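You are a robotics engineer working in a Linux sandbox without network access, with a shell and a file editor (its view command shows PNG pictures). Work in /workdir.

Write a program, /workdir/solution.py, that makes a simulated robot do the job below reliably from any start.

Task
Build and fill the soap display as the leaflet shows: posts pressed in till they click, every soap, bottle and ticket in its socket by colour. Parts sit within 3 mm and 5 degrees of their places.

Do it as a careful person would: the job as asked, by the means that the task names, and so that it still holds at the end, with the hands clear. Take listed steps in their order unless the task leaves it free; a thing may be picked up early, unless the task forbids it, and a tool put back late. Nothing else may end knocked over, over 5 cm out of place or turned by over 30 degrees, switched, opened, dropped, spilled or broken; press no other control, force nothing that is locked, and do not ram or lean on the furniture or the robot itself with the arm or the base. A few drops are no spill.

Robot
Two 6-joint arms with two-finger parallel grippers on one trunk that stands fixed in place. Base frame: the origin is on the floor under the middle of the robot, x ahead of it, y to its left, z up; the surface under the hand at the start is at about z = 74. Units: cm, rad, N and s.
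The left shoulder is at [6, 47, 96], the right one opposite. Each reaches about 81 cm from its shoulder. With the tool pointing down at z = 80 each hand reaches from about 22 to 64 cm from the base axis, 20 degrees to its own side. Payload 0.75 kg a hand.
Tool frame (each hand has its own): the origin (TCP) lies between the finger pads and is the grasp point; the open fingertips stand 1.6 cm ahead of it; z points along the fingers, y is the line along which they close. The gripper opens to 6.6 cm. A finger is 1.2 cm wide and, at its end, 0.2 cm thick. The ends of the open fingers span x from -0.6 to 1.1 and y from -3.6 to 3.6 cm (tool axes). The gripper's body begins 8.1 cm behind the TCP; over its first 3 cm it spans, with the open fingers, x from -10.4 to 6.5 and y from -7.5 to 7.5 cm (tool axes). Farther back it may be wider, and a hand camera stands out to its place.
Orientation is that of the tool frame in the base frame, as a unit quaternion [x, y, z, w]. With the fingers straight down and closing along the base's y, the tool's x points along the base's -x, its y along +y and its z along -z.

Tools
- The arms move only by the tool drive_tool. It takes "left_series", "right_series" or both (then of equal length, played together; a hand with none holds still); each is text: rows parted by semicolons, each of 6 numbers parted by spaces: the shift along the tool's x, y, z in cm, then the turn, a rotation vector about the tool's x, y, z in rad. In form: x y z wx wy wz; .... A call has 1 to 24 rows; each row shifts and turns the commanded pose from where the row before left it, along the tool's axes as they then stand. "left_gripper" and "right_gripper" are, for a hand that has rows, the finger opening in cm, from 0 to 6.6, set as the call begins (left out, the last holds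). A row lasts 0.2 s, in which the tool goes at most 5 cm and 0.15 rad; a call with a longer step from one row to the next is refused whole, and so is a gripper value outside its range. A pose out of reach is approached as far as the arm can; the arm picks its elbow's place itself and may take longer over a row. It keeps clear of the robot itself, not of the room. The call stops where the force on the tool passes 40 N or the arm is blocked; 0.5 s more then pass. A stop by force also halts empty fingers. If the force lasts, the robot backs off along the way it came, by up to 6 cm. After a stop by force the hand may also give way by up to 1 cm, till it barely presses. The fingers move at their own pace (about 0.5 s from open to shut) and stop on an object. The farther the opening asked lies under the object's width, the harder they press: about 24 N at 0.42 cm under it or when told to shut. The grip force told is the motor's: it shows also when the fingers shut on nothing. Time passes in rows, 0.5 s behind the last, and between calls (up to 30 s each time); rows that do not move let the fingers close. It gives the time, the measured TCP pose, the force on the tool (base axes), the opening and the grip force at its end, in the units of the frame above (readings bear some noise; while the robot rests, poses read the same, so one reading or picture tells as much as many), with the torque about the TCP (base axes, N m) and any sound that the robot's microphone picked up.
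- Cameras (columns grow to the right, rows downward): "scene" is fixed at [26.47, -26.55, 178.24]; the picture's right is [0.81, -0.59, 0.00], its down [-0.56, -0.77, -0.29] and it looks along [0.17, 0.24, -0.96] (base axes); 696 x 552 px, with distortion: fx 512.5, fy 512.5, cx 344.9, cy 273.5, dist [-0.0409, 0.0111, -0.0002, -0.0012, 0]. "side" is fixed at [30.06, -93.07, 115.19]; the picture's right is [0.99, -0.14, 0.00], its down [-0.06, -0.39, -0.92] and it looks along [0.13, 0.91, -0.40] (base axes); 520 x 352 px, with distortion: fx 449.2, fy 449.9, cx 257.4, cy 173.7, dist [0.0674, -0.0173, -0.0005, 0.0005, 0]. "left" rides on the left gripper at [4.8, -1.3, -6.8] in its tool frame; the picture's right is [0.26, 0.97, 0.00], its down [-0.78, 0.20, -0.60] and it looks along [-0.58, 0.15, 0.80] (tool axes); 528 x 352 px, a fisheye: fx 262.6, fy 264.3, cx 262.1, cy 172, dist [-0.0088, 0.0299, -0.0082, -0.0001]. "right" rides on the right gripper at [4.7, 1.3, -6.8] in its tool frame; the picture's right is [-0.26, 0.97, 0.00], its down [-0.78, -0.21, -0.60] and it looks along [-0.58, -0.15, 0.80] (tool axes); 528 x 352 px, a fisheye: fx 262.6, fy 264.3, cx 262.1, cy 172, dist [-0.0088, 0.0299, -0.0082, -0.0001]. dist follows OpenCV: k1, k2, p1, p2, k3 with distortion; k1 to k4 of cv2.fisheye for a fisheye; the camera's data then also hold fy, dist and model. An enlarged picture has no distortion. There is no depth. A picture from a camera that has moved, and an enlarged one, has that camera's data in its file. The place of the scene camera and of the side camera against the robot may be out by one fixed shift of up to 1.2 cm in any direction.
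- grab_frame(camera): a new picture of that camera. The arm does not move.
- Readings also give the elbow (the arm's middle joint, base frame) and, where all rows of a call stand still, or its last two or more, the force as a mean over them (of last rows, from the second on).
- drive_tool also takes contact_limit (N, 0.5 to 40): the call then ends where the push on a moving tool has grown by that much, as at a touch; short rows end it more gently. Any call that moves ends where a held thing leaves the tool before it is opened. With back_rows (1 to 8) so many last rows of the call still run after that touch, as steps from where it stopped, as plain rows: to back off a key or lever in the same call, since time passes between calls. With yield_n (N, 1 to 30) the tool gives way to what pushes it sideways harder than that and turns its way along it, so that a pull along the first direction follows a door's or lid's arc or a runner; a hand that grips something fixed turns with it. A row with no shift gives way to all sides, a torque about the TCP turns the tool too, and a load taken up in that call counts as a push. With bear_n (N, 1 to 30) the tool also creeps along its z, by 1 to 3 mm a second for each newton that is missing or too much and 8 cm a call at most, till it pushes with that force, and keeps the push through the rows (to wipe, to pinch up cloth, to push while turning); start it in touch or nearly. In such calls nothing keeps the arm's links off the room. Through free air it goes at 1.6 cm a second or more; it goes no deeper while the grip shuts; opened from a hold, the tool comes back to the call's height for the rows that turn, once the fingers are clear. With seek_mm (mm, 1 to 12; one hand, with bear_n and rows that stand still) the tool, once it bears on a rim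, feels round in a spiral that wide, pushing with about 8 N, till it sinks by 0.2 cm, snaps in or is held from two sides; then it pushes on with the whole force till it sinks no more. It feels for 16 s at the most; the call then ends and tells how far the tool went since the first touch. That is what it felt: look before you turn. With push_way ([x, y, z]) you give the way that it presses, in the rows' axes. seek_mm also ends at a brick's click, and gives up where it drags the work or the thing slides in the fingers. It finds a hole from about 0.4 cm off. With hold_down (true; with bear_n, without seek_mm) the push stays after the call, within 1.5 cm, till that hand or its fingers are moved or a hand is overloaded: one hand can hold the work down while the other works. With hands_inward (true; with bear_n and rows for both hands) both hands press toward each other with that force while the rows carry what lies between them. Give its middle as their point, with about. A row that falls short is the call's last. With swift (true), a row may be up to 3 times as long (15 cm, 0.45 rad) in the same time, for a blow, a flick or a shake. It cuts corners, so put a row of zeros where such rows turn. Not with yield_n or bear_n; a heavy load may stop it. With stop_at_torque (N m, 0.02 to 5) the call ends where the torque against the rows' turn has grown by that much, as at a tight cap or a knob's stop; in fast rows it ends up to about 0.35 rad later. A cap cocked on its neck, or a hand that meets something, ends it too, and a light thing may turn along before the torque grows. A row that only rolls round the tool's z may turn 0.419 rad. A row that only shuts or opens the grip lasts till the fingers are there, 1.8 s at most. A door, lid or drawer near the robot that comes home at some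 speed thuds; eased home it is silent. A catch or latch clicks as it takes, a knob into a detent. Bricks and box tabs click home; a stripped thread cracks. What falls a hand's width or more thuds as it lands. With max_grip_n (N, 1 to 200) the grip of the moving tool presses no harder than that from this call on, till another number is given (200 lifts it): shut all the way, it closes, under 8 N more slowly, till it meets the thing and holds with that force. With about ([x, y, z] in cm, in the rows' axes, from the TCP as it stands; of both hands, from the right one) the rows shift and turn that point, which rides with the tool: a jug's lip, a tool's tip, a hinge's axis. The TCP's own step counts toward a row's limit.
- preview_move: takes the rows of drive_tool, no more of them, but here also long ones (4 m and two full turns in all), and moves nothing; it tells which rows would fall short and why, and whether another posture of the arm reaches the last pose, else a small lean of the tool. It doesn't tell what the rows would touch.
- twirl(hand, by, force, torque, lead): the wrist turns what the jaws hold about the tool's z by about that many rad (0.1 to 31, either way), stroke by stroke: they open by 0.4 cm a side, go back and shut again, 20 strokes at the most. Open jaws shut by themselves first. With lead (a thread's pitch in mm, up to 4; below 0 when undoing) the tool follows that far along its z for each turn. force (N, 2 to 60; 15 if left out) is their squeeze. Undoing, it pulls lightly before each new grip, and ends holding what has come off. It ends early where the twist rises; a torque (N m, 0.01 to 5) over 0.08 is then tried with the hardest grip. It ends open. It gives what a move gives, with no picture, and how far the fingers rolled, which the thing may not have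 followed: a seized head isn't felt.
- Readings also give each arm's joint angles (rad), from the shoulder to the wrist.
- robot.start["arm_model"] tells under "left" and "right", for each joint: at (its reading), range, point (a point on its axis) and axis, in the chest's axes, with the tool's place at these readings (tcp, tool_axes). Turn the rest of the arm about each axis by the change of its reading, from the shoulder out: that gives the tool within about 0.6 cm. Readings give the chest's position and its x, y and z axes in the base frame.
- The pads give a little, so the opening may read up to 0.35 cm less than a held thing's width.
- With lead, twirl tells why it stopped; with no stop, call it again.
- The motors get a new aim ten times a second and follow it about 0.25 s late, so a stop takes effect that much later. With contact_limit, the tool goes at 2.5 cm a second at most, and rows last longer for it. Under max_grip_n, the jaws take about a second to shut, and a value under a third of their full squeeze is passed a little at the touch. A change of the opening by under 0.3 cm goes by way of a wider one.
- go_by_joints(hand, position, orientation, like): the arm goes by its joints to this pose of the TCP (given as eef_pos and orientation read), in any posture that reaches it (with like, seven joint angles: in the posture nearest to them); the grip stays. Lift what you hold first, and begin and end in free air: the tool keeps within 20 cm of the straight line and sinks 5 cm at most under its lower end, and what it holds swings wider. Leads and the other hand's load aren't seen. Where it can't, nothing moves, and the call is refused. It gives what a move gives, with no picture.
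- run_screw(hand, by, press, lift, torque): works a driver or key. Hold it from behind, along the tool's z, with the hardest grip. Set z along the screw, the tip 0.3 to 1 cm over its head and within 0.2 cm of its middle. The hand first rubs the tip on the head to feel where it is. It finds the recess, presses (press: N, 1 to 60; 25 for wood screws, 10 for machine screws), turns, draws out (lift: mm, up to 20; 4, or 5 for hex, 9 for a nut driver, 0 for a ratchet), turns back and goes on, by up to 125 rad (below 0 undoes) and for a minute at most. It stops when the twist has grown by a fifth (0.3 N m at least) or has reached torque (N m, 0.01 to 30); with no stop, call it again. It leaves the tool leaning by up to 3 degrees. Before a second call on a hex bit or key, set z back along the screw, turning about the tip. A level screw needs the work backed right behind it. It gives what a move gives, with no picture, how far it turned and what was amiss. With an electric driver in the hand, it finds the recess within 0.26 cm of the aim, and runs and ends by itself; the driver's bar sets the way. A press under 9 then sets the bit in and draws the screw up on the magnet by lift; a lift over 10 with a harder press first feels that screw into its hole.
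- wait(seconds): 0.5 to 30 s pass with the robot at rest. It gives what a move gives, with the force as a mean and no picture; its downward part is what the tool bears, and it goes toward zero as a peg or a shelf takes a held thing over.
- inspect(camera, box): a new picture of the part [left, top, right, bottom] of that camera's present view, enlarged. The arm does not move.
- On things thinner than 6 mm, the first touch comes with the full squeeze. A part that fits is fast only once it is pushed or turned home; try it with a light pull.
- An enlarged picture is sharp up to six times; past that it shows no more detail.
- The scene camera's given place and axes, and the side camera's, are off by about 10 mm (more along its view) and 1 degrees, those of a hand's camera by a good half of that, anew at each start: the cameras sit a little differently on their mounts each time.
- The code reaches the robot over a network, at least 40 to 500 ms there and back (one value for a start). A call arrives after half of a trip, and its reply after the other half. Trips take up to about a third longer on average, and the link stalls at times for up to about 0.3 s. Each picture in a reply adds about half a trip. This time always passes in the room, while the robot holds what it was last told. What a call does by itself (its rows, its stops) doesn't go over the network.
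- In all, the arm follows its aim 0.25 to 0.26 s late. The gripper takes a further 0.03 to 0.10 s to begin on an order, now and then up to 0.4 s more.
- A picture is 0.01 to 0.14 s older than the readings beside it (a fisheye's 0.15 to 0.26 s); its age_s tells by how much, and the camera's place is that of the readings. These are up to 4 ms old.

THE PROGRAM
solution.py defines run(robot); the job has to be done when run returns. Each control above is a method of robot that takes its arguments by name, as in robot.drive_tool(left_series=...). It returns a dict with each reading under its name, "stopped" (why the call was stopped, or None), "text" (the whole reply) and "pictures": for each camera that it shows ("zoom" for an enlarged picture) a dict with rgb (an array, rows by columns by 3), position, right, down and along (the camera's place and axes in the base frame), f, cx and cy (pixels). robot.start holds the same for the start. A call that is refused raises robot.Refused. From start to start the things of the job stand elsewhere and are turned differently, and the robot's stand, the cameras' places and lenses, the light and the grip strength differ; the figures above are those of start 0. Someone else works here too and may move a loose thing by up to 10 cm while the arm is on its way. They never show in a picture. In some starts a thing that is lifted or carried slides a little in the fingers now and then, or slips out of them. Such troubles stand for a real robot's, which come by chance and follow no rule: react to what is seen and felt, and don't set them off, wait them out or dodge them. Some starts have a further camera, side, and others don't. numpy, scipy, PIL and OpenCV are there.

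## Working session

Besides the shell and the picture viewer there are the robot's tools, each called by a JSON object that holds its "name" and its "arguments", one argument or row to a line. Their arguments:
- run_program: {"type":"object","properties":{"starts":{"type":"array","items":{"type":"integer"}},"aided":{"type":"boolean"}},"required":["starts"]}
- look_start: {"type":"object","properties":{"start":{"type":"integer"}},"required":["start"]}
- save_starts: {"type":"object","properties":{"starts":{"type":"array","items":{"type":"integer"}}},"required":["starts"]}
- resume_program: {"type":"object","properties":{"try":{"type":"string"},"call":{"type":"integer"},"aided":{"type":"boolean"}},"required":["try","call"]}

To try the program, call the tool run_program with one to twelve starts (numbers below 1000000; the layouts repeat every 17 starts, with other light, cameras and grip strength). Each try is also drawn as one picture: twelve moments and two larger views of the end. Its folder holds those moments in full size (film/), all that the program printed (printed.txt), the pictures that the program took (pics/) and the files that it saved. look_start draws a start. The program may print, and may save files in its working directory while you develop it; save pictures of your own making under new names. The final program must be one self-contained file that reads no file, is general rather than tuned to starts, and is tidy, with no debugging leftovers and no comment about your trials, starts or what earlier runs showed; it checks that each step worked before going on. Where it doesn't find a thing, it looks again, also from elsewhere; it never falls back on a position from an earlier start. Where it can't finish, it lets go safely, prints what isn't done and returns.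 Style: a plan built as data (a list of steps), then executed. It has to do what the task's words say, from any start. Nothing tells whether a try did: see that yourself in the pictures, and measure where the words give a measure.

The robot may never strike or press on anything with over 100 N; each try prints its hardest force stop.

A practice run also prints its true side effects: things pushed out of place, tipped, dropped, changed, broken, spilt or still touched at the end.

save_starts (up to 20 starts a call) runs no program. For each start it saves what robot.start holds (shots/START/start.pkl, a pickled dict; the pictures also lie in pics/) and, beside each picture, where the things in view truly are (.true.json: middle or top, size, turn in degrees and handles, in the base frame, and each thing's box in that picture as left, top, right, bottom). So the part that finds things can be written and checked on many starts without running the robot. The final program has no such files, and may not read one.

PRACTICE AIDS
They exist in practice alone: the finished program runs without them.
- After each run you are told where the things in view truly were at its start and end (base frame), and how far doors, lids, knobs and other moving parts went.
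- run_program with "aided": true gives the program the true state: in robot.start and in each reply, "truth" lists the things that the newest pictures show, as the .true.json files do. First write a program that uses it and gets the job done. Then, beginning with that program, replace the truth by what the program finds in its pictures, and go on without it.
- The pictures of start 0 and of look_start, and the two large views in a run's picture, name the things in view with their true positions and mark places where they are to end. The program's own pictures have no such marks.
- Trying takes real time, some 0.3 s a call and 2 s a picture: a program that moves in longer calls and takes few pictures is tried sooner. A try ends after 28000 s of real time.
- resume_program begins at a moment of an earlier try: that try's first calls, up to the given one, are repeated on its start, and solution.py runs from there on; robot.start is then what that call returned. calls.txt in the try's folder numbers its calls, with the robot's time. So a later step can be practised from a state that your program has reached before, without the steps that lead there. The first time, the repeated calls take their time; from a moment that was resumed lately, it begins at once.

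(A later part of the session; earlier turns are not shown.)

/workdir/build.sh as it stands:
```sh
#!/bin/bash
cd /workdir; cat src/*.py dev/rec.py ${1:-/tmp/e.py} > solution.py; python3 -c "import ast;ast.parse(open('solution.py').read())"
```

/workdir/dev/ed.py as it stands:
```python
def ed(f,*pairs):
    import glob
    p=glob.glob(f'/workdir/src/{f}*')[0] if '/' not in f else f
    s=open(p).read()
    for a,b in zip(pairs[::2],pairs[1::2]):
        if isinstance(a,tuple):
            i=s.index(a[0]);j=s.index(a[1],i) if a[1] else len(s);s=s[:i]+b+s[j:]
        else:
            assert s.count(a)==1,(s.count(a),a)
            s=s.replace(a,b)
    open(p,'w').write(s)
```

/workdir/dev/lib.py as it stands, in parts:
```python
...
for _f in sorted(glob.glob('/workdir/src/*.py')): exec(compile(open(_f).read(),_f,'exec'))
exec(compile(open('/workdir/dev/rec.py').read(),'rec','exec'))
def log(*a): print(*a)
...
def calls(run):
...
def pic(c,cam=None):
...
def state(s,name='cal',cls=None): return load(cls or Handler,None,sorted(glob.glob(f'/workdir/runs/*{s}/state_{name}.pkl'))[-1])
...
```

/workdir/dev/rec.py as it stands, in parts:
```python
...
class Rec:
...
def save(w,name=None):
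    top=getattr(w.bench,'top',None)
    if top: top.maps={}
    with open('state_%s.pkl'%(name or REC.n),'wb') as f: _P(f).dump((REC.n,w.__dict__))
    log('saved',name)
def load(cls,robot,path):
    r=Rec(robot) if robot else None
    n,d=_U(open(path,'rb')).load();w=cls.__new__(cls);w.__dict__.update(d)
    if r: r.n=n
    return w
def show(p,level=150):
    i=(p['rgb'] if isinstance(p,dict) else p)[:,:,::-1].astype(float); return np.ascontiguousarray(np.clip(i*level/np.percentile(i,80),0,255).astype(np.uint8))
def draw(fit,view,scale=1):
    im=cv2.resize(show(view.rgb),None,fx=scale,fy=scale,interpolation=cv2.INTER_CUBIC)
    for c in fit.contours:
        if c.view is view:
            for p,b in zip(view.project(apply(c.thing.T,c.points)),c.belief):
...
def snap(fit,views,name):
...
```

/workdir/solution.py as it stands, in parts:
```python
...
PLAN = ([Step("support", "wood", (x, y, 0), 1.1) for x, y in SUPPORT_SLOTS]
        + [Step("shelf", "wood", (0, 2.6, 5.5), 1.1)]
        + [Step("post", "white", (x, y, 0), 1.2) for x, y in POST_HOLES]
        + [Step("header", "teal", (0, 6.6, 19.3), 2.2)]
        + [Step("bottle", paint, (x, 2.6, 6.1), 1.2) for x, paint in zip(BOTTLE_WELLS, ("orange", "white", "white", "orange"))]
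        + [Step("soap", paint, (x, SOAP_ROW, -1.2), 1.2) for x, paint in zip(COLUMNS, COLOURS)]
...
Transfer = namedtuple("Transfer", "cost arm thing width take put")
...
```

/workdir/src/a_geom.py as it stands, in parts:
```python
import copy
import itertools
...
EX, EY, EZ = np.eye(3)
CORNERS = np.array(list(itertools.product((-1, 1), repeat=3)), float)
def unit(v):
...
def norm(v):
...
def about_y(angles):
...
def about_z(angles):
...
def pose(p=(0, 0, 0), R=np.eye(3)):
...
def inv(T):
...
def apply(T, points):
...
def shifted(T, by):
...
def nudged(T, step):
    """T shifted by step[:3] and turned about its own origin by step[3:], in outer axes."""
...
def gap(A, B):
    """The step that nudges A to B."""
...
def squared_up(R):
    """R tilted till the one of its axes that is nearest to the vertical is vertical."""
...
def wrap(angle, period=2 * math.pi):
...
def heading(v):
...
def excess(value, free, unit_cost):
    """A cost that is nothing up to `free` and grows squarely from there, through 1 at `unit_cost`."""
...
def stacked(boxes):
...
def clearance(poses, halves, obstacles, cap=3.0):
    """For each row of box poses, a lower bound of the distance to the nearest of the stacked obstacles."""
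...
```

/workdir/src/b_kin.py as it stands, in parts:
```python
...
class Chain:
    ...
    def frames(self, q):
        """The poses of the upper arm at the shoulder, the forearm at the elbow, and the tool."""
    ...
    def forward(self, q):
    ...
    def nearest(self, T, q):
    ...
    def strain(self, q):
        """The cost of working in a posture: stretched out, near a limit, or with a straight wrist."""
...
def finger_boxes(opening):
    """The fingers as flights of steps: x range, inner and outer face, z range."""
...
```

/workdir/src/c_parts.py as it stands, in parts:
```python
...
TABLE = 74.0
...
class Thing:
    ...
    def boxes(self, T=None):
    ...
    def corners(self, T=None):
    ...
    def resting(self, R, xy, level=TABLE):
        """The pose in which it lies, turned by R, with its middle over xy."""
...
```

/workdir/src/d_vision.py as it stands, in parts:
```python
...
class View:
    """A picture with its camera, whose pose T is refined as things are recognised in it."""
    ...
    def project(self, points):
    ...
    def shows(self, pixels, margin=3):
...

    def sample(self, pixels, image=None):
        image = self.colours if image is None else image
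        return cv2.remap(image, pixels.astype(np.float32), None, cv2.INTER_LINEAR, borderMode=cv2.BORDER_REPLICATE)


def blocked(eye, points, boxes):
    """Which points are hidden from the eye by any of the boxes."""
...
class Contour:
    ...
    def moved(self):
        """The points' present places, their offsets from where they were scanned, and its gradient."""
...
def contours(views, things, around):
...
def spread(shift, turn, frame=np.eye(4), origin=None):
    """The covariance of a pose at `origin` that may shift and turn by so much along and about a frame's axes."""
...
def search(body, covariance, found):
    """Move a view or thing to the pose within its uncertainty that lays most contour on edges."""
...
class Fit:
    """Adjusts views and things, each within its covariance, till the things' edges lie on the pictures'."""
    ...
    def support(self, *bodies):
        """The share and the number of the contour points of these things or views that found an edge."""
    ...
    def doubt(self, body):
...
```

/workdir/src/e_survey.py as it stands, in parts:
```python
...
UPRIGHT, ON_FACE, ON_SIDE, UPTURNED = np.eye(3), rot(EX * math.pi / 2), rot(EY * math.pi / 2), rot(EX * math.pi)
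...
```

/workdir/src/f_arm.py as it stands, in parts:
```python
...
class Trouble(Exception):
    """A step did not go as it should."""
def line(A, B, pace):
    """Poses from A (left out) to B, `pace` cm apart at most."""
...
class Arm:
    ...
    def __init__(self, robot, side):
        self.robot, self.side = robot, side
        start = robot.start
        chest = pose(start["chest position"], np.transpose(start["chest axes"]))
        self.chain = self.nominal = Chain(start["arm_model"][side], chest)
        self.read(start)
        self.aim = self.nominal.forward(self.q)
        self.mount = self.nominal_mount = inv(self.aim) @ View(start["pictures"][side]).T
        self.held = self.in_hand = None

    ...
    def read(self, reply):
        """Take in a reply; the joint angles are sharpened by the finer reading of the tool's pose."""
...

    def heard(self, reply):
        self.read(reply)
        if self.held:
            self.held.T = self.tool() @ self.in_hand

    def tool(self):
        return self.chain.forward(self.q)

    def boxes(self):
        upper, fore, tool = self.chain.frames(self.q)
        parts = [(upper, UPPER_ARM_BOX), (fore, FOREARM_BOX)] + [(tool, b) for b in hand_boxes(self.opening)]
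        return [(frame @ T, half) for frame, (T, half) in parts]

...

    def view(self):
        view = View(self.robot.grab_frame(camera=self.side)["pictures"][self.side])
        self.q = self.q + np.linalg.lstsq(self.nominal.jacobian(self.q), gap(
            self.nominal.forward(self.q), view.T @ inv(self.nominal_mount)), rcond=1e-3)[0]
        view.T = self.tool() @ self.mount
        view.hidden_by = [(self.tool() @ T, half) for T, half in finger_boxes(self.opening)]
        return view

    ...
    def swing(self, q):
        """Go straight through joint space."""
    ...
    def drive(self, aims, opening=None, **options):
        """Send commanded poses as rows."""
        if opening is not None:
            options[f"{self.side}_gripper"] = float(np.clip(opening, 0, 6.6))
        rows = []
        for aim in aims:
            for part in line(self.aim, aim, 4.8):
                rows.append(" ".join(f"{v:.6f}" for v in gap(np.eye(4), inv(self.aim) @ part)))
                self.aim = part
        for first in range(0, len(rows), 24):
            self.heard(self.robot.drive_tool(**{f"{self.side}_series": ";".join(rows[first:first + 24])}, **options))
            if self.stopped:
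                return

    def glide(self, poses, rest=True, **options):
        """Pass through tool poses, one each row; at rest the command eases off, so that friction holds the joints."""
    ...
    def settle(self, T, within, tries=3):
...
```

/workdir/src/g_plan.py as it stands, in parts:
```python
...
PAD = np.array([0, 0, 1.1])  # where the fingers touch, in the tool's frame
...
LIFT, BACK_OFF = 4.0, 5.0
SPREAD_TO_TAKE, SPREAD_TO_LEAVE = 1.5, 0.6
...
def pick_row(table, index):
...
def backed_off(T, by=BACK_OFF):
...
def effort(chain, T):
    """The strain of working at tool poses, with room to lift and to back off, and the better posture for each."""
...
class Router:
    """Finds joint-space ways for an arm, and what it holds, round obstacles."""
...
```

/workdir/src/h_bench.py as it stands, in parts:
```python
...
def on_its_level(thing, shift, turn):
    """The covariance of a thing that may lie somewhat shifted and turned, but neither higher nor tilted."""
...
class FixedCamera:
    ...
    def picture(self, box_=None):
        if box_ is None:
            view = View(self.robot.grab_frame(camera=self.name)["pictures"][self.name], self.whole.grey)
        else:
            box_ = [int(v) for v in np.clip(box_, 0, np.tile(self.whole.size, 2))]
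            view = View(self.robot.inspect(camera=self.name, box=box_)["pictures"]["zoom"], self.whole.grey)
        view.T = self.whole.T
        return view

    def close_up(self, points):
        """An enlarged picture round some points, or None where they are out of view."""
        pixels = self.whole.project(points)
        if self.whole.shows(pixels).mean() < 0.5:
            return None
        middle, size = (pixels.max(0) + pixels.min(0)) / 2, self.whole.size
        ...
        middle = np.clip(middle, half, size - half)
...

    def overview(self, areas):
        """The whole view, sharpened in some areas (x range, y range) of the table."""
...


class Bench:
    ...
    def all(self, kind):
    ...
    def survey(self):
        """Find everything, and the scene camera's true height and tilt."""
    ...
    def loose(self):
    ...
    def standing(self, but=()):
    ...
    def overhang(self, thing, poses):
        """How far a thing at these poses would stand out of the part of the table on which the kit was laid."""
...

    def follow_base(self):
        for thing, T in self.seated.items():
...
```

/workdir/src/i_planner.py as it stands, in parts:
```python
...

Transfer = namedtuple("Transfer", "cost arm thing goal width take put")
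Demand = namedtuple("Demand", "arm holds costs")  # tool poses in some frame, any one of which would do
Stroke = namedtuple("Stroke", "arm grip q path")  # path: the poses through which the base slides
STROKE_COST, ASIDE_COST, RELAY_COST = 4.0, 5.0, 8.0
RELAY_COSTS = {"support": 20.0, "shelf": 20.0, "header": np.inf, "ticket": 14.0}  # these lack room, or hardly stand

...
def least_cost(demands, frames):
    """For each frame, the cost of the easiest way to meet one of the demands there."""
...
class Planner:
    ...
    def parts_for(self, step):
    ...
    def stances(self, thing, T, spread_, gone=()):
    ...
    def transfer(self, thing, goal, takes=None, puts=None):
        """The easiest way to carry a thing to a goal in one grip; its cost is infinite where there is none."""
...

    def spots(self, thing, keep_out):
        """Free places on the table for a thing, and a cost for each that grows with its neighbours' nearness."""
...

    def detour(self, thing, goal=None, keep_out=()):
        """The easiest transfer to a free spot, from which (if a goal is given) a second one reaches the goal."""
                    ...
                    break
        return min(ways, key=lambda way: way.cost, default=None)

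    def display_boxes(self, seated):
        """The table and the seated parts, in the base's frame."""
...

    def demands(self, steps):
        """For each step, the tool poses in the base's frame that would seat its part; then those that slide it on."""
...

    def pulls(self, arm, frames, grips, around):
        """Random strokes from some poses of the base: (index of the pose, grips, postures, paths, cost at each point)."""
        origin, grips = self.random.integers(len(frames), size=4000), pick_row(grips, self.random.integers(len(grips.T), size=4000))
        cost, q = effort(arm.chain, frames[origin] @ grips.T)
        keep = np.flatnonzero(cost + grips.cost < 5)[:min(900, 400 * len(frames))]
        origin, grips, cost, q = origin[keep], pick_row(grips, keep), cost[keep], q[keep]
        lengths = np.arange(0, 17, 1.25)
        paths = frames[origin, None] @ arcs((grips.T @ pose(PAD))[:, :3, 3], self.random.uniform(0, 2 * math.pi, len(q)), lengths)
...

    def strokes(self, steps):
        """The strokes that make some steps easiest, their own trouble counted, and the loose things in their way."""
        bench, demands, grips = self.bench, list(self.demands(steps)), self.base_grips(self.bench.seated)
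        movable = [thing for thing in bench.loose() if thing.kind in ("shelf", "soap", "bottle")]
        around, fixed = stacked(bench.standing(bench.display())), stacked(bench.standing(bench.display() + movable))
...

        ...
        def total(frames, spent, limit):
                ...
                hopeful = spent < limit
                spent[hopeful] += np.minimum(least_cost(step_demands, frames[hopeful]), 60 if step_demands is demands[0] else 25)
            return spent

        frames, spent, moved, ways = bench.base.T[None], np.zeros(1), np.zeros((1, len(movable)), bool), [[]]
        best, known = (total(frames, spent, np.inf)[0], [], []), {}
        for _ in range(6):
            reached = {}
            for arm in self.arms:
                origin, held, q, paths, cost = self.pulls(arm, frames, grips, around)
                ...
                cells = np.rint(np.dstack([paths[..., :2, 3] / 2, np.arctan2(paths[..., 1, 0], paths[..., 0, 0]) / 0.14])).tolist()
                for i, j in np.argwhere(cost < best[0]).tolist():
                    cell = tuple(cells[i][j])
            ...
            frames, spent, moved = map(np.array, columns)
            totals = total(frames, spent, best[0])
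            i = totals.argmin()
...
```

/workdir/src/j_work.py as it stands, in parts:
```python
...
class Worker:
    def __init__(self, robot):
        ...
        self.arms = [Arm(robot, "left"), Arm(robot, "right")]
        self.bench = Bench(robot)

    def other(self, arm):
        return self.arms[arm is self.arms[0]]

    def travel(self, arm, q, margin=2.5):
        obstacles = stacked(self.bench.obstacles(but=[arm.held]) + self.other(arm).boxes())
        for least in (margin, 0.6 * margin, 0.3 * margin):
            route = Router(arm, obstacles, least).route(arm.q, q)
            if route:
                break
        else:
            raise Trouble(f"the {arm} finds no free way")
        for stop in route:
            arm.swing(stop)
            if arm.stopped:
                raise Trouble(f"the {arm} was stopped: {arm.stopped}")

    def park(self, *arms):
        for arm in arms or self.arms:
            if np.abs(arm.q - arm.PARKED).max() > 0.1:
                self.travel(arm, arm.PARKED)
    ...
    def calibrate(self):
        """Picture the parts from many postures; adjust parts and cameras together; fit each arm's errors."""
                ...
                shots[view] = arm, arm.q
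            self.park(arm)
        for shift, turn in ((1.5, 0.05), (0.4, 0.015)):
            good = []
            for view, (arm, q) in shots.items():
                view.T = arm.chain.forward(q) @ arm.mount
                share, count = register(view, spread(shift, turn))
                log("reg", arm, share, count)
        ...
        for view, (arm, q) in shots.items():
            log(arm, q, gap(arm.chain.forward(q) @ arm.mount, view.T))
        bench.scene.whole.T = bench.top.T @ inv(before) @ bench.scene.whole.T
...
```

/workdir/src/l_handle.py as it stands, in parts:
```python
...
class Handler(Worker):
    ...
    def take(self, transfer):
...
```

```bash
cd /workdir && python3 - <<'E'
exec(open('/workdir/dev/ed.py').read())
ed('i_',('    def spots(','    def detour'),'''    def spots(self, thing, keep_out, count=8000):
        """Free places for a thing, and a cost for each that grows with its neighbours' nearness."""
        bench, random = self.bench, self.random
        rests = [thing.T[:3, :3]] if thing.kind in ("support", "post") else [UPRIGHT, thing.T[:3, :3]]
        rests = np.array([thing.resting(squared_up(R), np.zeros(2)) for R in rests])[random.integers(len(rests), size=count)]
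        places = random.uniform((20, -40, 0), (62, 45, 0), (count, 3))
        if thing.kind == "support":  # the shelf, which lies between the arms, serves as a table too
            places[:300] = apply(bench.all("shelf")[0].T, random.uniform((-8, 0, 1.8), (8, 0, 1.8), (300, 3))) - TABLE * EZ
        poses = pose(places, about_z(random.uniform(0, 2 * math.pi, count))) @ rests
        local, halves = stacked(thing.boxes(np.eye(4)))
        room = clearance(poses[:, None] @ local, halves, stacked(bench.standing(but=[thing]) + list(keep_out)), 6.0)
        room[(places[:, 2] > 1) & (room > -0.3)] = 4.0
        free = (room > 1.2) & (bench.overhang(thing, poses) < 0.5)
        return poses[free], excess(room[free], 6.0, 2.5)

''','''    def display_boxes''','''    def next_move(self, step):
        """The transfer to make next for a step: its part to its seat or to a handier spot, or a neighbour out of the way."""
        goal, parts = self.bench.base.T @ pose(step.seat), self.parts_for(step)
        ways = [self.transfer(part, goal)._replace(step=step) for part in parts]
        if min(way.cost for way in ways) > RELAY_COST:
            ways += [way._replace(cost=way.cost + 3) for way in (self.detour(part, goal) for part in parts)]
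        if np.isinf(min(way.cost for way in ways)):
            near = [other for other in self.bench.loose() if other not in parts and other.kind != "header"
                    and clearance(*stacked(other.boxes()), stacked(parts[0].boxes()), 9.0) < 8.0]
            for other in near:
                if np.isfinite(self.grip_cost(parts[0], [other])) and np.isinf(self.grip_cost(parts[0])):
                    ways.append(self.detour(other, keep_out=[(T, half + 8) for T, half in parts[0].boxes()]))
        return min(ways, key=lambda way: way.cost)

    def grip_cost(self, thing, gone=()):
        return min(take.cost.min() for take in self.stances(thing, thing.T, SPREAD_TO_TAKE, gone))

    def aside(self, thing, strokes):
        return self.detour(thing, keep_out=[b for stroke in strokes for T in stroke.path[::-2] for b in self.bench.base.boxes(T)])

    def rehearse(self, steps, shift, limit):
        """What shifting the base and then doing some steps would cost; a step that cannot be done counts much."""
        bench, cost = self.bench, shift.spent
        with bench.imagined():
            for thing in shift.blockers:
                move = self.aside(thing, shift.strokes)
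                thing.T, cost = move.goal, cost + (0 if np.isfinite(move.cost) else np.inf)
            bench.base.T = shift.strokes[-1].path[-1] if shift.strokes else bench.base.T
            for step in itertools.takewhile(lambda _: cost < limit, steps):
                bench.follow_base()
                own = 0
                for _ in range(3):
                    move = self.next_move(step)
                    move.thing.T, own = move.goal, own + move.cost
                    if move.step:
                        break
                cost += min(own if move.step else np.inf, UNDONE_COST * (2 if step is steps[0] else 1))
                bench.seated[move.thing if move.step else self.parts_for(step)[0]] = pose(step.seat)
        return cost

    def shift_for(self, steps):
        """The way to slide the base that makes some steps easiest, its own trouble counted."""
        best, least, tried = None, np.inf, []
        for shift in sorted(self.shifts(steps), key=lambda other: other.estimate):
            if len(tried) == 6 or shift.estimate > least - 2:
                break
            end = shift.strokes[-1].path[-1] if shift.strokes else self.bench.base.T
            if not shift.strokes or all(norm(gap(end, other) / np.repeat([3.5, 0.25], 3)) > 1 for other in tried):
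                cost = self.rehearse(steps, shift, least)
                log("  rehearsed", end[:2, 3], math.degrees(heading(end[:3, 0])), len(shift.strokes), shift.blockers, shift.estimate, cost)
                tried.append(end)
                if cost < least:
                    best, least = shift, cost
        return best or Shift(0, 0, [], [])

    def display_boxes''',
'''        return min(ways, key=lambda way: way.cost, default=None)''','''        return min(ways, key=lambda way: way.cost, default=Transfer(np.inf, None, thing, thing.T, 0, None, None))''',
'"cost arm thing goal width take put")','"cost arm thing goal width take put step", defaults=[None])',
'STROKE_COST, ASIDE_COST, RELAY_COST = 4.0, 5.0, 8.0','''Shift = namedtuple("Shift", "estimate spent strokes blockers")  # blockers: loose things in the base's way
STROKE_COST, ASIDE_COST, RELAY_COST, UNDONE_COST = 4.0, 5.0, 8.0, 50.0''',
'''{"support": 20.0, "shelf": 20.0, "header": np.inf, "ticket": 14.0}  # these lack room, or hardly stand''','''{"shelf": 20.0, "header": np.inf, "ticket": 14.0}  # these lack room, or hardly stand''',
('    def pulls(','        lengths ='),'''    def pulls(self, arm, frames, grips, around):
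        """Random strokes from some poses of the base: (index of the pose, grips, postures, paths, cost at each point)."""
        origin, grips = self.random.integers(len(frames), size=12000), pick_row(grips, self.random.integers(len(grips.T), size=12000))
        cost, q = effort(arm.chain, frames[origin] @ grips.T)
        keep = np.flatnonzero(cost + grips.cost < 5)[:min(2500, 700 * len(frames))]
        origin, grips, cost, q = origin[keep], pick_row(grips, keep), cost[keep], q[keep]
''','np.arange(0, 17, 1.25)','np.arange(0, 21, 1.25)',
('    def strokes(self','        bench, demands'),'''    def shifts(self, steps):
        """Ways to slide the base, each with an estimate of what it and some steps after it would cost."""
''','("shelf", "soap", "bottle")]','("soap", "bottle")]',
'np.minimum(least_cost(step_demands, frames[hopeful]), 60 if step_demands is demands[0] else 25)',
'''np.minimum(least_cost(step_demands, frames[hopeful]),
                                             UNDONE_COST * (2 if step_demands is demands[0] else 1))''',
('        best, known = ','        for _ in range(6)'),'''        found, known = [Shift(total(frames, spent, np.inf)[0], 0, [], [])], {}
''','''            reached = {}
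''','''            reached, limit = {}, min(shift.estimate for shift in found) + 15
''','cost < best[0]','cost < limit - len(steps)',
('            totals = total(frames',None),'''            found += [Shift(estimate, spent[i], ways[i], list(itertools.compress(movable, moved[i])))
                      for i, estimate in enumerate(total(frames, spent, limit)) if estimate < limit]
        return found
''')
ed('h_','''    def follow_base''','''    @contextlib.contextmanager
    def imagined(self):
        """Whatever is changed within is put back afterwards."""
        poses, seated = [thing.T for thing in self.things], dict(self.seated)
        try:
            yield
        finally:
            self.seated = seated
            for thing, T in zip(self.things, poses):
                thing.T = T

    def follow_base''')
ed('a_','import copy','import contextlib\nimport copy')
E
cat > dev/plan_test.py <<'E'
exec(open('/workdir/dev/lib.py').read())
import time
V='-v' in sys.argv
def log(*a):
    if V: print(*[round(float(x),1) if isinstance(x,float) else x for x in a])
def P(T): return '(%.0f,%.0f,%.0f)'%(T[0,3],T[1,3],np.degrees(heading(T[:3,0])))
rng=np.random.default_rng(1)
for s in [a for a in sys.argv[1:] if a[0]!='-']:
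    w=state(s);b=w.bench;p=Planner(w.arms,b);out=[s,P(b.base.T)]
    for kinds in STAGES:
        steps=[x for x in PLAN if x.kind in kinds];out.append('\n  ');t=time.time()
        for _ in range(9):
            sh=p.shift_for(steps)
            if not sh.strokes: break
            for x in sh.blockers:
                d=p.aside(x,sh.strokes);out.append('aside %s %s'%(x,P(d.goal)));x.T=d.goal
            for k in sh.strokes[:1 if '-r' in sys.argv else 9]: out.append(k.arm.side[0]+'>'+P(k.path[-1]));b.base.T=k.path[-1];b.follow_base()
            if '-r' not in sys.argv: break
            b.base.T=nudged(b.base.T,rng.normal(size=6)*[.5,.5,0,0,0,.05]);b.follow_base()
        out.append('[%.0fs]'%(time.time()-t))
        for st in steps:
            for _ in range(3):
                y=p.next_move(st);y.thing.T=y.goal
                if y.step: break
                out.append('R'+y.arm.side[0]+('' if y.thing.kind==st.kind else str(y.thing)))
            out.append('%s:%s%.0f'%(st.kind[:2],y.arm.side[0],y.cost))
            b.seated[y.thing]=pose(st.seat);b.follow_base()
    print(*out,flush=True)
E
cat > dev/pt <<'E'
#!/bin/bash
cd /workdir; export OMP_NUM_THREADS=1 OPENBLAS_NUM_THREADS=1
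python3 dev/plan_test.py 170 171 172 173 174 179 "$@" > /tmp/o1 2>&1 & python3 dev/plan_test.py 177 181 182 183 185 186 "$@" > /tmp/o2 2>&1; wait; cat /tmp/o1 /tmp/o2
E
chmod +x dev/pt; dev/pt
```

```text
170 (49,-8,-86) 
   r>(46,-9,-93) [3s] su:r3 su:r2 sh:r1 
   r>(34,-9,-92) [3s] po:r1 po:r3 he:r0 
   l>(39,-17,-116) r>(40,-5,-165) [4s] bo:l1 bo:l1 bo:l1 bo:l1 so:l1 so:l2 so:l2 so:l7 so:l2 ti:l1 ti:l1 ti:l1 ti:l1 ti:l2
171 (52,-10,-95) 
   l>(49,-9,-85) [4s] su:r6 Rr su:r2 sh:r2 
   r>(40,-11,-82) [3s] po:r0 po:r2 he:r4 
   r>(49,-16,-109) r>(44,-5,-162) [4s] bo:l1 bo:l1 bo:l1 bo:l0 Rl so:l1 so:l2 Rl so:l2 so:l2 Rl so:l2 ti:l1 ti:l1 ti:l1 ti:l1 ti:l2
172 (53,2,-96) 
   l>(44,2,-93) [8s] Rr su:l2 su:linf sh:l2 
   [5s] Rr po:l0 Rr po:r0 he:r4 
   r>(39,1,-112) [3s] bo:l0 bo:l0 bo:l0 bo:l1 so:l0 so:l2 so:l2 so:l3 so:l4 ti:l1 ti:l0 ti:l0 ti:l1 ti:l3
173 (54,-6,-90) 
   r>(50,-7,-100) [6s] Rr su:l6 su:r1 sh:r2 
   [5s] Rr po:l1 po:r3 he:r3 
   aside blue soap (30,4,37) r>(43,-7,-122) [5s] bo:l0 bo:l0 bo:l1 bo:l2 so:l1 so:l2 so:l2 so:r2 Rl so:r2 ti:l1 ti:l1 ti:l1 ti:l1 ti:l2
174 (47,2,-89) 
   r>(45,-3,-90) [4s] su:r4 su:r2 sh:r3 
   [4s] po:r3 po:r2 he:r4 
   r>(41,-1,-111) [9s] bo:l0 bo:l0 bo:l1 Rl bo:r2 so:l1 so:l2 so:l2 Rl so:r2 so:r2 ti:l0 ti:l1 ti:l1 ti:l1 ti:l5
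179 (49,4,99) 
   r>(46,0,81) [3s] su:r0 su:r4 sh:l1 
   [4s] po:r3 Rr po:l1 he:r0 
   r>(45,-12,64) r>(40,3,-15) r>(35,-6,-66) r>(33,-0,-78) l>(43,-0,-119) [5s] bo:l0 bo:l0 bo:l0 bo:l4 so:l1 so:l2 so:l2 so:l2 so:l2 ti:l1 ti:l0 ti:l1 ti:l1 ti:l2
177 (45,8,-93) 
   l>(40,8,-92) [5s] Rr su:l3 su:r1 sh:l1 
   aside purple soap (56,32,110) l>(37,7,-91) [8s] Rr po:l2 po:r8 he:r5 
   l>(40,6,-102) [6s] bo:l0 bo:l0 bo:l0 bo:l1 so:l1 so:l2 so:l2 so:l3 so:l2 ti:l1 ti:l0 ti:l1 ti:l0 ti:l1
181 (57,-2,-89) 
   l>(54,-1,-80) [4s] Rr su:l4 su:linf sh:linf 
   aside pink soap (44,-38,180) r>(46,-3,-108) l>(40,-4,-78) [10s] po:r1 po:r5 he:r6 
   l>(47,-9,-111) r>(49,2,-153) [4s] bo:l1 bo:l1 bo:l1 bo:l0 Rr so:l1 so:l2 so:l6 so:l3 so:l2 ti:l1 ti:l1 ti:l1 ti:l1 ti:l2
182 (49,5,91) 
   l>(46,0,101) [4s] su:r1 su:r5 sh:l1 
   [3s] po:r1 Rr po:r2 he:r0 
   l>(42,-18,172) r>(41,-16,-177) r>(41,-7,-179) [5s] bo:l1 bo:l1 bo:l1 bo:l1 Rl so:l3 so:l2 so:l2 so:l2 so:l2 ti:l3 ti:l2 ti:l1 ti:l0 ti:l0
183 (55,1,86) 
   l>(51,1,104) [3s] su:r1 Rr su:l3 sh:l3 
   l>(46,1,125) [2s] po:r0 Rr po:r1 he:r5 
   l>(46,-12,174) r>(43,-8,180) r>(49,-10,-174) r>(45,-23,-124) r>(38,-17,-91) l>(44,1,-115) [3s] bo:l0 bo:l0 bo:l0 bo:l1 Rl so:l0 so:l2 so:l2 so:l2 so:l2 ti:l1 ti:l1 ti:l1 ti:l1 ti:l1
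185 (57,-8,-81) 
   r>(52,-7,-83) [4s] Rr su:l2 su:r2 sh:r4 
   r>(41,-9,-83) [3s] po:r0 po:r2 he:r3 
   r>(50,-21,-83) r>(45,-4,-163) [4s] bo:l1 bo:l1 bo:l1 bo:l2 so:l3 so:l2 so:l3 Rl so:l2 so:l2 ti:l1 ti:l1 ti:l1 ti:l1 ti:l1
186 (44,-6,-93) 
   [3s] su:r2 su:r2 sh:r1 
   [3s] po:r1 po:r1 he:r1 
   r>(32,-9,-119) l>(34,-11,-129) r>(36,0,176) [9s] bo:l0 bo:l1 bo:l2 bo:l3 so:l1 so:l2 so:l2 so:l2 so:l2 ti:l1 ti:l1 ti:l0 ti:l0 ti:l1
```

```bash
cd /workdir && cat > /tmp/q.py <<'E'
exec(open('/workdir/dev/lib.py').read())
for s in ('014_start170','014_start183','014_start186'):
    C=calls(s)
    for cam in ('left','right'):
        print(s,cam,[int(View(pic(c)).grey[1]) for c in C if c[0]=='grab_frame' and c[1]['camera']==cam])
C=calls('013_start16')
print([View(pic(c)).grey.astype(int).tolist() for c in C if c[0]=='grab_frame'])
for r in sorted(glob.glob('runs/00*')):
    try: C=calls(r[5:])
    except Exception: continue
    for c in C:
        if c[0]=='inspect' and c[1]['camera'] in('left','right'):
            p=pic(c);print(r,c[1],p['rgb'].shape,{k:v for k,v in p.items() if k!='rgb'});break
    for c in C:
        if c[2].get('stopped'): print(r,c[2]['stopped'],'|',c[2]['text'][:300]);break
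E
python3 /tmp/q.py
```

```text
014_start170 left [95, 103, 103, 85, 97, 90, 86, 102, 97]
014_start170 right [95, 103, 100, 96, 95, 90, 105, 104, 102]
014_start183 left [128, 122, 99, 98, 99, 94, 114, 117, 117]
014_start183 right [136, 132, 132, 145, 129, 118, 125, 133, 132]
014_start186 left [123, 99, 104, 102, 105, 93, 105, 116, 112]
014_start186 right [110, 98, 110, 111, 99, 114, 115, 104, 107]
[[95, 103, 108], [115, 119, 112], [105, 108, 102], [114, 117, 109], [90, 98, 104], [107, 106, 101], [96, 95, 90], [110, 107, 100], [73, 79, 81], [100, 101, 104], [88, 90, 93], [89, 89, 90], [101, 111, 116], [112, 116, 109], [114, 118, 110], [102, 105, 100], [101, 110, 116], [114, 118, 110], [117, 122, 113], [108, 114, 106], [89, 97, 101], [90, 96, 97], [100, 106, 108], [87, 92, 93], [105, 114, 110]]
runs/006_start0 {'camera': 'right', 'box': [60, 0, 330, 180]} (528, 528, 3) {'position': array([41.17, -3.25, 99.29]), 'right': array([0.67 , 0.739, 0.068]), 'down': array([ 0.617, -0.607,  0.501]), 'along': array([ 0.411, -0.294, -0.863]), 'f': 354.8, 'cx': 417.6, 'cy': 433.7, 'age_s': 0.23}
runs/006_start16 {'camera': 'right', 'box': [60, 0, 330, 180]} (528, 528, 3) {'position': array([ 23.31, -20.89, 101.29]), 'right': array([0.382, 0.768, 0.515]), 'down': array([ 0.529, -0.638,  0.56 ]), 'along': array([ 0.758,  0.059, -0.649]), 'f': 354.8, 'cx': 417.6, 'cy': 433.7, 'age_s': 0.226}
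runs/006_start7 {'camera': 'right', 'box': [60, 0, 330, 180]} (528, 528, 3) {'position': array([32.57,  6.38, 99.39]), 'right': array([0.291, 0.899, 0.328]), 'down': array([ 0.586, -0.438,  0.681]), 'along': array([ 0.756, -0.007, -0.655]), 'f': 354.8, 'cx': 417.6, 'cy': 433.7, 'age_s': 0.227}
runs/008_start0 {'camera': 'right', 'box': [208, 61, 340, 193]} (528, 528, 3) {'position': array([ 43.07, -35.91,  94.26]), 'right': array([-0.861,  0.508,  0.005]), 'down': array([0.414, 0.695, 0.587]), 'along': array([ 0.295,  0.508, -0.809]), 'f': 962.1, 'cx': 214.1, 'cy': 446.4, 'age_s': 0.237}
runs/009_start0 {'camera': 'right', 'box': [219, 23, 297, 101]} (528, 528, 3) {'position': array([ 45.85, -47.9 ,  83.72]), 'right': array([-0.949,  0.232,  0.214]), 'down': array([0.221, 0.004, 0.975]), 'along': array([ 0.225,  0.973, -0.055]), 'f': 1452.2, 'cx': 290.0, 'cy': 927.7, 'age_s': 0.223}
```

```bash
cd /workdir && python3 - <<'E'
exec(open('/workdir/dev/ed.py').read())
ed('f_','''        self.mount = self.nominal_mount = inv(self.aim) @ View(start["pictures"][side]).T
''','''        self.lens = View(start["pictures"][side])
        self.mount = self.nominal_mount = inv(self.aim) @ self.lens.T
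''',('    def heard(','    def tool('),'''    def heard(self, reply):
        """Take in the reply to a move, and object if the move was cut short."""
        self.read(reply)
        if self.held:
            self.held.T = self.tool() @ self.in_hand
        if self.stopped:
            self.aim = self.nominal.forward(self.q)
            raise Trouble(f"the {self} was stopped ({self.stopped})")

''',('    def view(','        self.q = self.q +'),'''    def view(self, points=None):
        """A picture by the hand's camera, enlarged round some points if these are given."""
        if points is None:
            picture = self.robot.grab_frame(camera=self.side)["pictures"][self.side]
        else:
            self.lens.T = self.tool() @ self.mount
            picture = self.robot.inspect(camera=self.side, box=self.lens.frame_round(points, self.lens.size.min()))["pictures"]["zoom"]
        view = View(picture, self.lens.grey)
''','''            if self.stopped:
                return

''','''
''')
ed('d_','''    def sample(self''','''    def frame_round(self, points, shape):
        """The box, a sixth of `shape` at least, to enlarge for a closer look at some points."""
        pixels = self.project(points)
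        half = np.ones(2) * shape / 2 * np.clip(((np.ptp(pixels, axis=0) + 16) / shape).max(), 1 / 6, 1)
        middle = np.clip((pixels.max(0) + pixels.min(0)) / 2, half, self.size - half)
        return [int(v) for v in np.r_[middle - half, middle + half]]

    def sample(self''')
ed('h_','''            box_ = [int(v) for v in np.clip(box_, 0, np.tile(self.whole.size, 2))]
''','',('        pixels = self.whole.project(points)','    def overview'),'''        if self.whole.shows(self.whole.project(points)).mean() < 0.5:
            return None
        return self.picture(self.whole.frame_round(points, self.whole.size))

''')
ed('j_',('    def travel(','    def park'),'''    def travel(self, arm, q, margin=2.5):
        """Go to a posture by a free way; the other arm withdraws if it has to."""
        other = self.other(arm)
        if not other.held and Router(arm, stacked(other.boxes()), 3.0).room(q[None]) < 3.0:
            self.park(other)
        obstacles = stacked(self.bench.obstacles(but=[arm.held]) + other.boxes())
        for least in (margin, 0.6 * margin, 0.3 * margin):
            route = Router(arm, obstacles, least).route(arm.q, q)
            if route:
                for stop in route:
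                    arm.swing(stop)
                return
            log("no route", arm, least, arm.q, q)
        raise Trouble(f"the {arm} finds no free way")

''','''        self.bench = Bench(robot)
''','''        self.bench = Bench(robot)
        self.planner = Planner(self.arms, self.bench)
''','''            self.park(arm)
        for shift''','''            self.park(arm)
            arm.lens.grey = np.median([view.grey for view, (by, _) in shots.items() if by is arm], axis=0)
        for shift''')
E
cat > src/k_watch.py <<'E'


# ---------------------------------------------------------------- watching the work

class Watcher(Worker):
    def watch(self, arm, thing, goal, postures):
        """Bring the other hand's camera to where it sees a part above its goal, across the working hand's view."""
        other, random, tries = self.other(arm), np.random.default_rng(0), 2500
        edges = thing.shape.hulls[0][0] if thing.shape.drums else thing.shape.edges[:, :3]
        edges = random.choice(edges[edges[:, 2] < 2.5], 40)
        marks = apply(goal, edges) + random.uniform(1.3, 2.6, (40, 1)) * EZ
        target = marks.mean(0)
        R = (about_z(random.uniform(0, 7, tries)) @ about_y(math.pi - random.uniform(0.5, 1.4, tries))
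             @ about_z(random.uniform(0, 7, tries)))
        q = other.chain.postures(pose(target - random.uniform(24, 44, (tries, 1)) * R[..., 2], R) @ inv(other.mount)).reshape(-1, 6)
        q = np.vstack([other.q, q[other.chain.strain(q) < 2.5][:400]])
        in_the_way = self.bench.obstacles() + [b for posture in (arm.q, *postures) for b in arm.boxes(posture)] + thing.boxes(goal)
        q = q[Router(other, stacked(in_the_way), 6.0).room(q) > 6.0][:120]
        screens = [(T, half) for T, half in self.bench.standing(but=[thing]) if norm(T[:3, 3] - target) < 30] + arm.boxes(postures[0])
        own_sight, merits = unit(target - (arm.chain.forward(postures[0]) @ arm.mount)[:3, 3]), []
        for posture, camera in zip(q, other.chain.forward(q) @ other.mount):
            sight, way = unit(target - camera[:3, 3]), norm((posture - other.q) * Router.SWEEP)
            merits.append(2 * np.mean(~blocked(camera[:3, 3], marks, screens)) - abs(sight @ own_sight) ** 2 - (sight[2] + 0.55) ** 2
                          - norm(target - camera[:3, 3]) / 80 - way / 1000 - 0.15 * (way > 1) - 9 * (sight @ camera[:3, 2] < 0.985))
        if not merits:
            self.park(other)
        elif np.any(q[np.argmax(merits)] != other.q):
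            self.travel(other, q[np.argmax(merits)], 4.0)
        if other.opening < 6.3:
            other.grip(6.6)

    def views_of(self, arm, thing):
        """Pictures of a thing by the working hand, by the other hand, and from above as far as the arms allow."""
        other, scene = self.other(arm), self.bench.scene
        views = [arm.view()]
        points = np.vstack([thing.corners(), thing.T[:3, 3] + CORNERS * (5, 5, 2)])
        camera = other.tool() @ other.mount
        if unit(thing.T[:3, 3] - camera[:3, 3]) @ camera[:3, 2] > 0.9:
            views.append(other.view(points))
            views[-1].hidden_by += arm.boxes()
        screens = arm.boxes() + other.boxes()
        if np.mean(blocked(scene.whole.T[:3, 3], thing.corners(), screens)) < 0.5:
            for view in filter(None, [scene.close_up(points)]):
                view.hidden_by = screens
                views.append(view)
        return views

    def measure(self, arm, thing, step, covariance, expected):
        """Locate a part together with the display; give the pose in which it would sit, and how well it was seen."""
        bench, views = self.bench, self.views_of(arm, thing)
        owners = [part for part in bench.seated if part.kind == step.into]
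        free = {view: spread(0.08, 0.002) for view in views}
        free[bench.base] = on_its_level(bench.base, 0.3, 0.02)
        priors = {body: body.T for body in free}
        search(bench.base, free[bench.base], contours(views, [bench.base], bench.things))
        Fit(views, [bench.base], free, bench.things, priors, reaches=(7,))
        bench.follow_base()
        for part in owners:
            free[part], priors[part] = spread([0.07, 0.07, 0.04], [0.012, 0.012 * (part.kind != "shelf") + 0.002, 0.01], part.T), part.T
        free[thing] = covariance
        thing.T = priors[thing] = expected()
        for body in (*owners, thing):
            search(body, free[body], contours(views, [body], bench.things))
        fit = Fit(views, [thing, bench.base, *owners], free, bench.things, priors)
        snap(fit, views, "m")
        log("  measure", [np.round(fit.support(thing, v), 2) for v in views], "base", [fit.support(bench.base, v)[1] for v in views],
            gap(priors[bench.base], bench.base.T)[[0, 1, 5]], "sd", np.sqrt(np.diag(fit.doubt(thing)))[:3].round(2))
        seat = bench.base.T @ pose(step.seat)
        if owners:
            rims = [np.r_[bench.seated[part][:2, 3] if len(owners) > 1 else step.seat[:2], step.seat[2] + step.depth] for part in owners]
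            nominal = apply(bench.base.T, rims)
            seen = np.array([apply(part.T @ inv(bench.seated[part]), rim) for part, rim in zip(owners, rims)])
            turn = wrap(heading(seen[-1] - seen[0]) - heading(nominal[-1] - nominal[0]))
            log("  owners", (seen - nominal).round(2).tolist(), [np.round(fit.support(p), 2) for p in owners])
            seat = nudged(seat, np.r_[(seen - nominal).mean(0), 0, 0, turn])
        bench.follow_base()
        return seat, fit.support(thing)

    def sight(self, arm, thing):
        """Place a resting thing more exactly, by a picture of the hand's camera."""
        view, covariance, before = arm.view(), on_its_level(thing, 0.4, 0.08), thing.T
        search(thing, covariance, contours([view], [thing], self.bench.things))
        fit = Fit([view], [thing], {thing: covariance, view: spread(0.07, 0.003)}, self.bench.things)
        snap(fit, [view], "s")
        share, count = fit.support(thing)
        log("  sight", thing, share, count, gap(before, thing.T)[[0, 1, 5]])
        if share < 0.4:
            thing.T = before
            raise Trouble(f"the {thing} is no longer where it was")
E
cat > src/l_handle.py <<'E'


# ---------------------------------------------------------------- taking, seating and sliding

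class Handler(Watcher):
    def reach_for(self, arm, thing, hold, q, width):
        """Bring the fingers round a thing and shut them."""
        self.travel(arm, arm.chain.nearest(backed_off(thing.T @ hold), q))
        arm.move(backed_off(thing.T @ hold, 4), opening=width + SPREAD_TO_TAKE)
        self.sight(arm, thing)
        T = thing.T @ hold
        arm.move(backed_off(T, 1.5), 1.0)
        arm.move(T, 1.0)
        arm.settle(T, 0.25)
        arm.grip(0)
        log("  shut", gap(arm.tool(), T)[:3].round(2), arm.opening, width)
        if not width - 0.55 < arm.opening < width + 0.3 or arm.opening < 0.08:
            raise Trouble(f"the fingers did not close on the {thing} as they should")

    def take(self, move):
        arm, thing = move.arm, move.thing
        self.reach_for(arm, thing, move.take.hold, move.take.q, move.width)
        arm.held, arm.in_hand = thing, inv(move.put.hold)
        arm.move(shifted(arm.tool(), LIFT * EZ), 1.0)

    def let_go(self, arm, thing):
        """Open the fingers as far as the neighbours allow, and back off."""
        T, obstacles, width = arm.tool(), stacked(self.bench.standing(but=[thing, self.bench.base])), arm.opening + 0.2
        for spread_ in (1.5, 1.1, 0.8, SPREAD_TO_LEAVE):
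            local, halves = stacked(finger_boxes(width + spread_))
            if clearance(T @ local, halves, obstacles) > 0.25:
                break
        arm.held = None
        arm.grip(width + spread_)
        arm.move(backed_off(T), 1.0, rest=False)

    def gauge(self, move):
        """Find how the part lies in the hand, and the pose of its seat."""
        arm, thing = move.arm, move.thing
        was = arm.in_hand
        covariance = spread([0.45, 0.15, 0.45], [0.025, 0.1, 0.025], arm.tool() @ pose(PAD), thing.T[:3, 3])
        seat, (share, count) = self.measure(arm, thing, move.step, covariance, lambda: arm.tool() @ was)
        if share < 0.35:
            raise Trouble(f"the {thing} is not to be seen in the hand")
        arm.in_hand = inv(arm.tool()) @ thing.T
        log("  gauge: pad at", apply(inv(arm.in_hand), PAD).round(2), "was", apply(inv(was), PAD).round(2),
            "turn", gap(was, arm.in_hand)[3:].round(2), "off", gap(np.eye(4), inv(seat) @ thing.T).round(2), arm.opening)
        return seat

    def peck(self, arm, seat, depth, bias, extra):
        """Lower the part onto its socket, and on home if it seems to go in; give its pose as seen from the seat."""
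        def lower(heights):
            arm.glide([seat @ nudged(pose(height * EZ), bias) @ inv(arm.in_hand) for height in heights], rest=False)
            off_ = gap(np.eye(4), inv(seat) @ arm.held.T)
            log("   peck to %.1f" % heights[-1], off_.round(2), arm.force.round(0), "SNAP" * ("snap" in arm.said))
            return off_

        off = lower(depth + np.array([0.7, 0.7, 0.45, 0.1, -0.25, -0.6]))
        if off[2] < depth - 0.1 or norm(off[:2]) < 0.1:
            off = lower(np.arange(-extra, depth - 0.7, 0.35)[::-1])
        return off

    def seat(self, move):
        arm, thing, step = move.arm, move.thing, move.step
        seat, bias = self.bench.base.T @ pose(step.seat), np.zeros(6)
        self.travel(arm, arm.chain.nearest(shifted(seat, (step.depth + 3) * EZ) @ move.put.hold, move.put.q))
        for attempt in range(18):
            if attempt % 3 == 0:
                arm.move(shifted(seat, (step.depth + 1.5) * EZ) @ inv(arm.in_hand), 1.0)
                seat = self.gauge(move)
            off = self.peck(arm, seat, step.depth, bias, 1.3 if step.kind == "post" else 0.6)
            if "snap" in arm.said or off[2] < 0.4 and step.kind != "post":
                break
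            bias[[0, 1, 5]] -= 0.7 * off[[0, 1, 5]]
            bias[:2] += self.planner.random.normal(size=2) * 0.01 * attempt
        else:
            raise Trouble(f"the {thing} does not go in")
        log("  SEATED", thing, "pecks", attempt + 1)
        arm.glide([arm.tool()])
        self.let_go(arm, thing)
        seat, (share, count) = self.measure(arm, thing, step, spread(0.2, 0.03, thing.T), lambda: self.bench.base.T @ pose(step.seat))
        log("  verify", gap(np.eye(4), inv(self.bench.base.T @ pose(step.seat)) @ thing.T).round(2))
        self.bench.seated[thing] = pose(step.seat)
        self.bench.follow_base()

    def set_down(self, move):
        arm, thing = move.arm, move.thing
        T = move.goal @ move.put.hold
        self.travel(arm, arm.chain.nearest(shifted(T, LIFT * EZ), move.put.q))
        arm.glide([shifted(T, height * EZ) for height in (3, 2, 1.2, 0.7, 0.3, 0, -0.3)], rest=False)
        log("  set down", gap(T, arm.tool()).round(2))
        arm.glide([arm.tool()])
        thing.T = thing.resting(squared_up(thing.T[:3, :3]), thing.middle(), thing.corners(move.goal)[:, 2].min())
        self.let_go(arm, thing)
        self.sight(arm, thing)

    def carry(self, move):
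        arm, thing = move.arm, move.thing
        log("=== carry", thing, move.step and move.step.seat, arm, move.cost, "pad", apply(move.put.hold, PAD).round(1), "dir", move.put.hold[:3, 2].round(1))
        if move.step:
            T = move.goal @ move.put.hold
            postures = [arm.chain.nearest(tool, move.put.q) for tool in (shifted(T, 2.5 * EZ), backed_off(T), shifted(T, 8 * EZ))]
            self.watch(arm, thing, move.goal, postures + [move.take.q])
        self.take(move)
        if move.step:
            self.seat(move)
        else:
            self.set_down(move)

    def slide(self, stroke):
        """Grip a wall of the base and draw it along a path, leading by as much as the soft arm falls behind."""
        arm, base, grip = stroke.arm, self.bench.base, stroke.grip
        log("=== slide", arm, apply(grip.T, PAD).round(1), gap(stroke.path[0], stroke.path[-1])[[0, 1, 5]])
        self.park(self.other(arm))
        self.reach_for(arm, base, grip.T, stroke.q, grip.width)
        hold, lead = inv(base.T) @ arm.tool(), np.zeros(3)
        tools = base.T @ inv(stroke.path[0]) @ stroke.path @ hold
        marks = [*range(0, len(tools) - 1, 3), len(tools) - 1, len(tools) - 1]
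        try:
            for a, b in zip(marks, marks[1:]):
                arm.glide([shifted(T, lead) for T in line(tools[a], tools[b], 0.9)], rest=False)
                behind = gap(arm.tool() @ pose(PAD), tools[b] @ pose(PAD))
                log("   behind", behind.round(2), arm.force.round(0), arm.opening)
                lead += 0.7 * behind[:3]
                if norm(lead) > 5 or arm.opening < grip.width - 0.8:
                    break
            arm.glide([arm.tool()])
        finally:
            R = about_z(heading((arm.tool() @ inv(hold))[:3, 0]))
            base.T = pose(np.r_[(apply(arm.tool(), PAD) - R @ apply(hold, PAD))[:2], base.T[2, 3]], R)
            self.bench.follow_base()
        self.let_go(arm, base)
        views, covariance, felt = [arm.view(), self.bench.scene.close_up(base.corners())], on_its_level(base, 1.0, 0.12), base.T
        views[1].hidden_by = arm.boxes()
        for some in (views[1:], views):
            search(base, covariance, contours(some, [base], self.bench.things))
            fit = Fit(some, [base], {base: covariance, views[0]: spread(0.1, 0.003)}, self.bench.things)
            self.bench.follow_base()
            covariance = covariance / 25
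        snap(fit, views, "b")
        log("  slid: to plan", gap(stroke.path[-1], base.T)[[0, 1, 5]], "to felt", gap(felt, base.T)[[0, 1, 5]], [fit.support(v) for v in views])
        if fit.support(base)[0] < 0.45:
            raise Trouble("the base is not where the hand left it")
E
cat > src/m_job.py <<'E'


# ---------------------------------------------------------------- the job

class Job(Handler):
    def undone(self):
        return [step for step in PLAN if not any(np.allclose(T[:3, 3], step.seat) for T in self.bench.seated.values())]

    def bring_within_reach(self, steps):
        for _ in range(10):
            shift = self.planner.shift_for(steps)
            if not shift.strokes:
                return
            for thing in shift.blockers:
                self.carry(self.planner.aside(thing, shift.strokes))
            self.slide(shift.strokes[0])
            save(self)

    def build(self):
        placed_for = None
        while self.undone():
            step = self.undone()[0]
            stage, = [kinds for kinds in STAGES if step.kind in kinds]
            if stage != placed_for:
                self.bring_within_reach([other for other in self.undone() if other.kind in stage])
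                placed_for = stage
            move = self.planner.next_move(step)
            if np.isinf(move.cost):
                raise Trouble(f"no way for {step}")
            self.carry(move)
            save(self)
E
python3 - <<'E'
exec(open('/workdir/dev/ed.py').read())
ed('f_','''    def boxes(self):
        upper, fore, tool = self.chain.frames(self.q)''','''    def boxes(self, q=None):
        upper, fore, tool = self.chain.frames(self.q if q is None else q)''')
ed('/workdir/dev/rec.py','''    if r: r.n=n
''','''    if r: r.n=n
    w.planner=Planner(w.arms,w.bench)
    if not hasattr(w.arms[0],'lens'):
        f=open(os.path.dirname(path)+'/calls.pkl','rb');C=[pickle.load(f) for _ in range(n)]
        for a in w.arms:
            V=[View(dict(c[2]['pictures'][a.side],rgb=cv2.imdecode(c[2]['pictures'][a.side]['rgb'],1))) for c in C if c[0]=='grab_frame' and c[1]['camera']==a.side]
            a.lens=V[0];a.lens.grey=np.median([v.grey for v in V],axis=0)
''','''    top=getattr(w.bench,'top',None)
    if top: top.maps={}
''','''    if not name: w.bench.top=None
    top=getattr(w.bench,'top',None)
    if top: top.maps={}
''',"    log('saved',name)","    log('saved',name or '','real %.0f'%(time.time()-_t0),truth_note(w))")
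E
cat >> dev/rec.py <<'E'
def truth_note(w):
    if not REC.truth: return ''
    B=[t for t in REC.truth if t['name']=='display base']
    if not B or not w.bench.seated: return ''
    B=pose(np.array(B[0]['centre'])+1.1*EZ,about_z(np.radians(B[0]['yaw'])));x,T=list(w.bench.seated.items())[-1]
    c=(x.corners(T).max(0)+x.corners(T).min(0))/2
    t=min(REC.truth,key=lambda t:norm(apply(inv(B),t['centre'])-c))
    e=apply(inv(B),t['centre'])-c
    return 'TRUTH %s %s tilt %s'%(t['name'],e.round(1),t.get('tilt')) if norm(e)<2 else ''
def resume(robot):
    """load the saved state that fits the robot's present readings"""
    import glob,json
    key=json.load(open('/workdir/dev/resume.json'))
    return load(Job,robot,key)
E
cat > /tmp/full.py <<'E'
def run(robot):
    try:
        w=Job(Rec(robot));w.park();w.bench.survey();w.calibrate();save(w,'cal');w.build();w.park();log('DONE')
    except Exception: log(traceback.format_exc())
E
sed -i 's/^            log(arm, q, gap(arm.chain.forward(q) @ arm.mount, view.T))/            pass/; /log("reg"/d' src/j_work.py
python3 - <<'E'
exec(open('/workdir/dev/ed.py').read())
ed('j_','''        for view, (arm, q) in shots.items():
            pass
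''','''        log("cal", np.round([norm(gap(arm.chain.forward(q) @ arm.mount, view.T)[:3]) for view, (arm, q) in shots.items()], 2))
''')
E
cat > /tmp/q.py <<'E'
exec(open('/workdir/dev/lib.py').read())
w=state(186,cls=Job)
import time
def tr(arm,q,m=2.5): print('travel',arm,q);arm.q=q
w.travel=tr
for s in PLAN[:6]:
    m=w.planner.next_move(s);arm=m.arm;t=time.time()
    T=m.goal@m.put.hold
    w.watch(arm,m.thing,m.goal,[arm.chain.nearest(shifted(T,2.5*EZ),m.put.q),m.take.q]);o=w.other(arm);print(time.time()-t,apply(inv(m.goal),(o.tool()@o.mount)[:3,3]),apply(inv(m.goal),(T@arm.mount)[:3,3]))
    w.bench.seated[m.thing]=pose(s.seat);w.bench.follow_base()
E
python3 /tmp/q.py; cp /tmp/full.py dev/full.py; ./build.sh dev/full.py
```

```text
travel left arm [0.904 0.226 1.92  0.048 0.561 0.245]
0.07816529273986816 [-11.751 -19.964  17.958] [ 9.266 -1.563  3.878]
travel left arm [1.04  0.729 1.203 0.888 0.293 1.126]
0.061029672622680664 [ -9.303 -14.469  24.303] [ 9.266 -1.563  4.678]
travel left arm [0.462 0.29  1.992 2.04  0.79  1.059]
0.07062458992004395 [-28.25   -1.038  24.69 ] [ 5.607 -1.563  7.703]
travel left arm [0.417 0.581 1.3   0.991 0.737 2.375]
0.04496955871582031 [-18.155   8.314  28.32 ] [-1.563 -8.995  9.046]
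travel left arm [0.678 0.44  1.303 0.661 0.427 2.841]
0.041953325271606445 [-25.367   2.327  36.677] [-1.563 -8.611  7.558]
travel left arm [ 0.327  0.483  1.322  1.328  1.518 -0.033]
0.08379006385803223 [-30.842  -9.319  16.428] [ 1.607  1.563 13.468]
```

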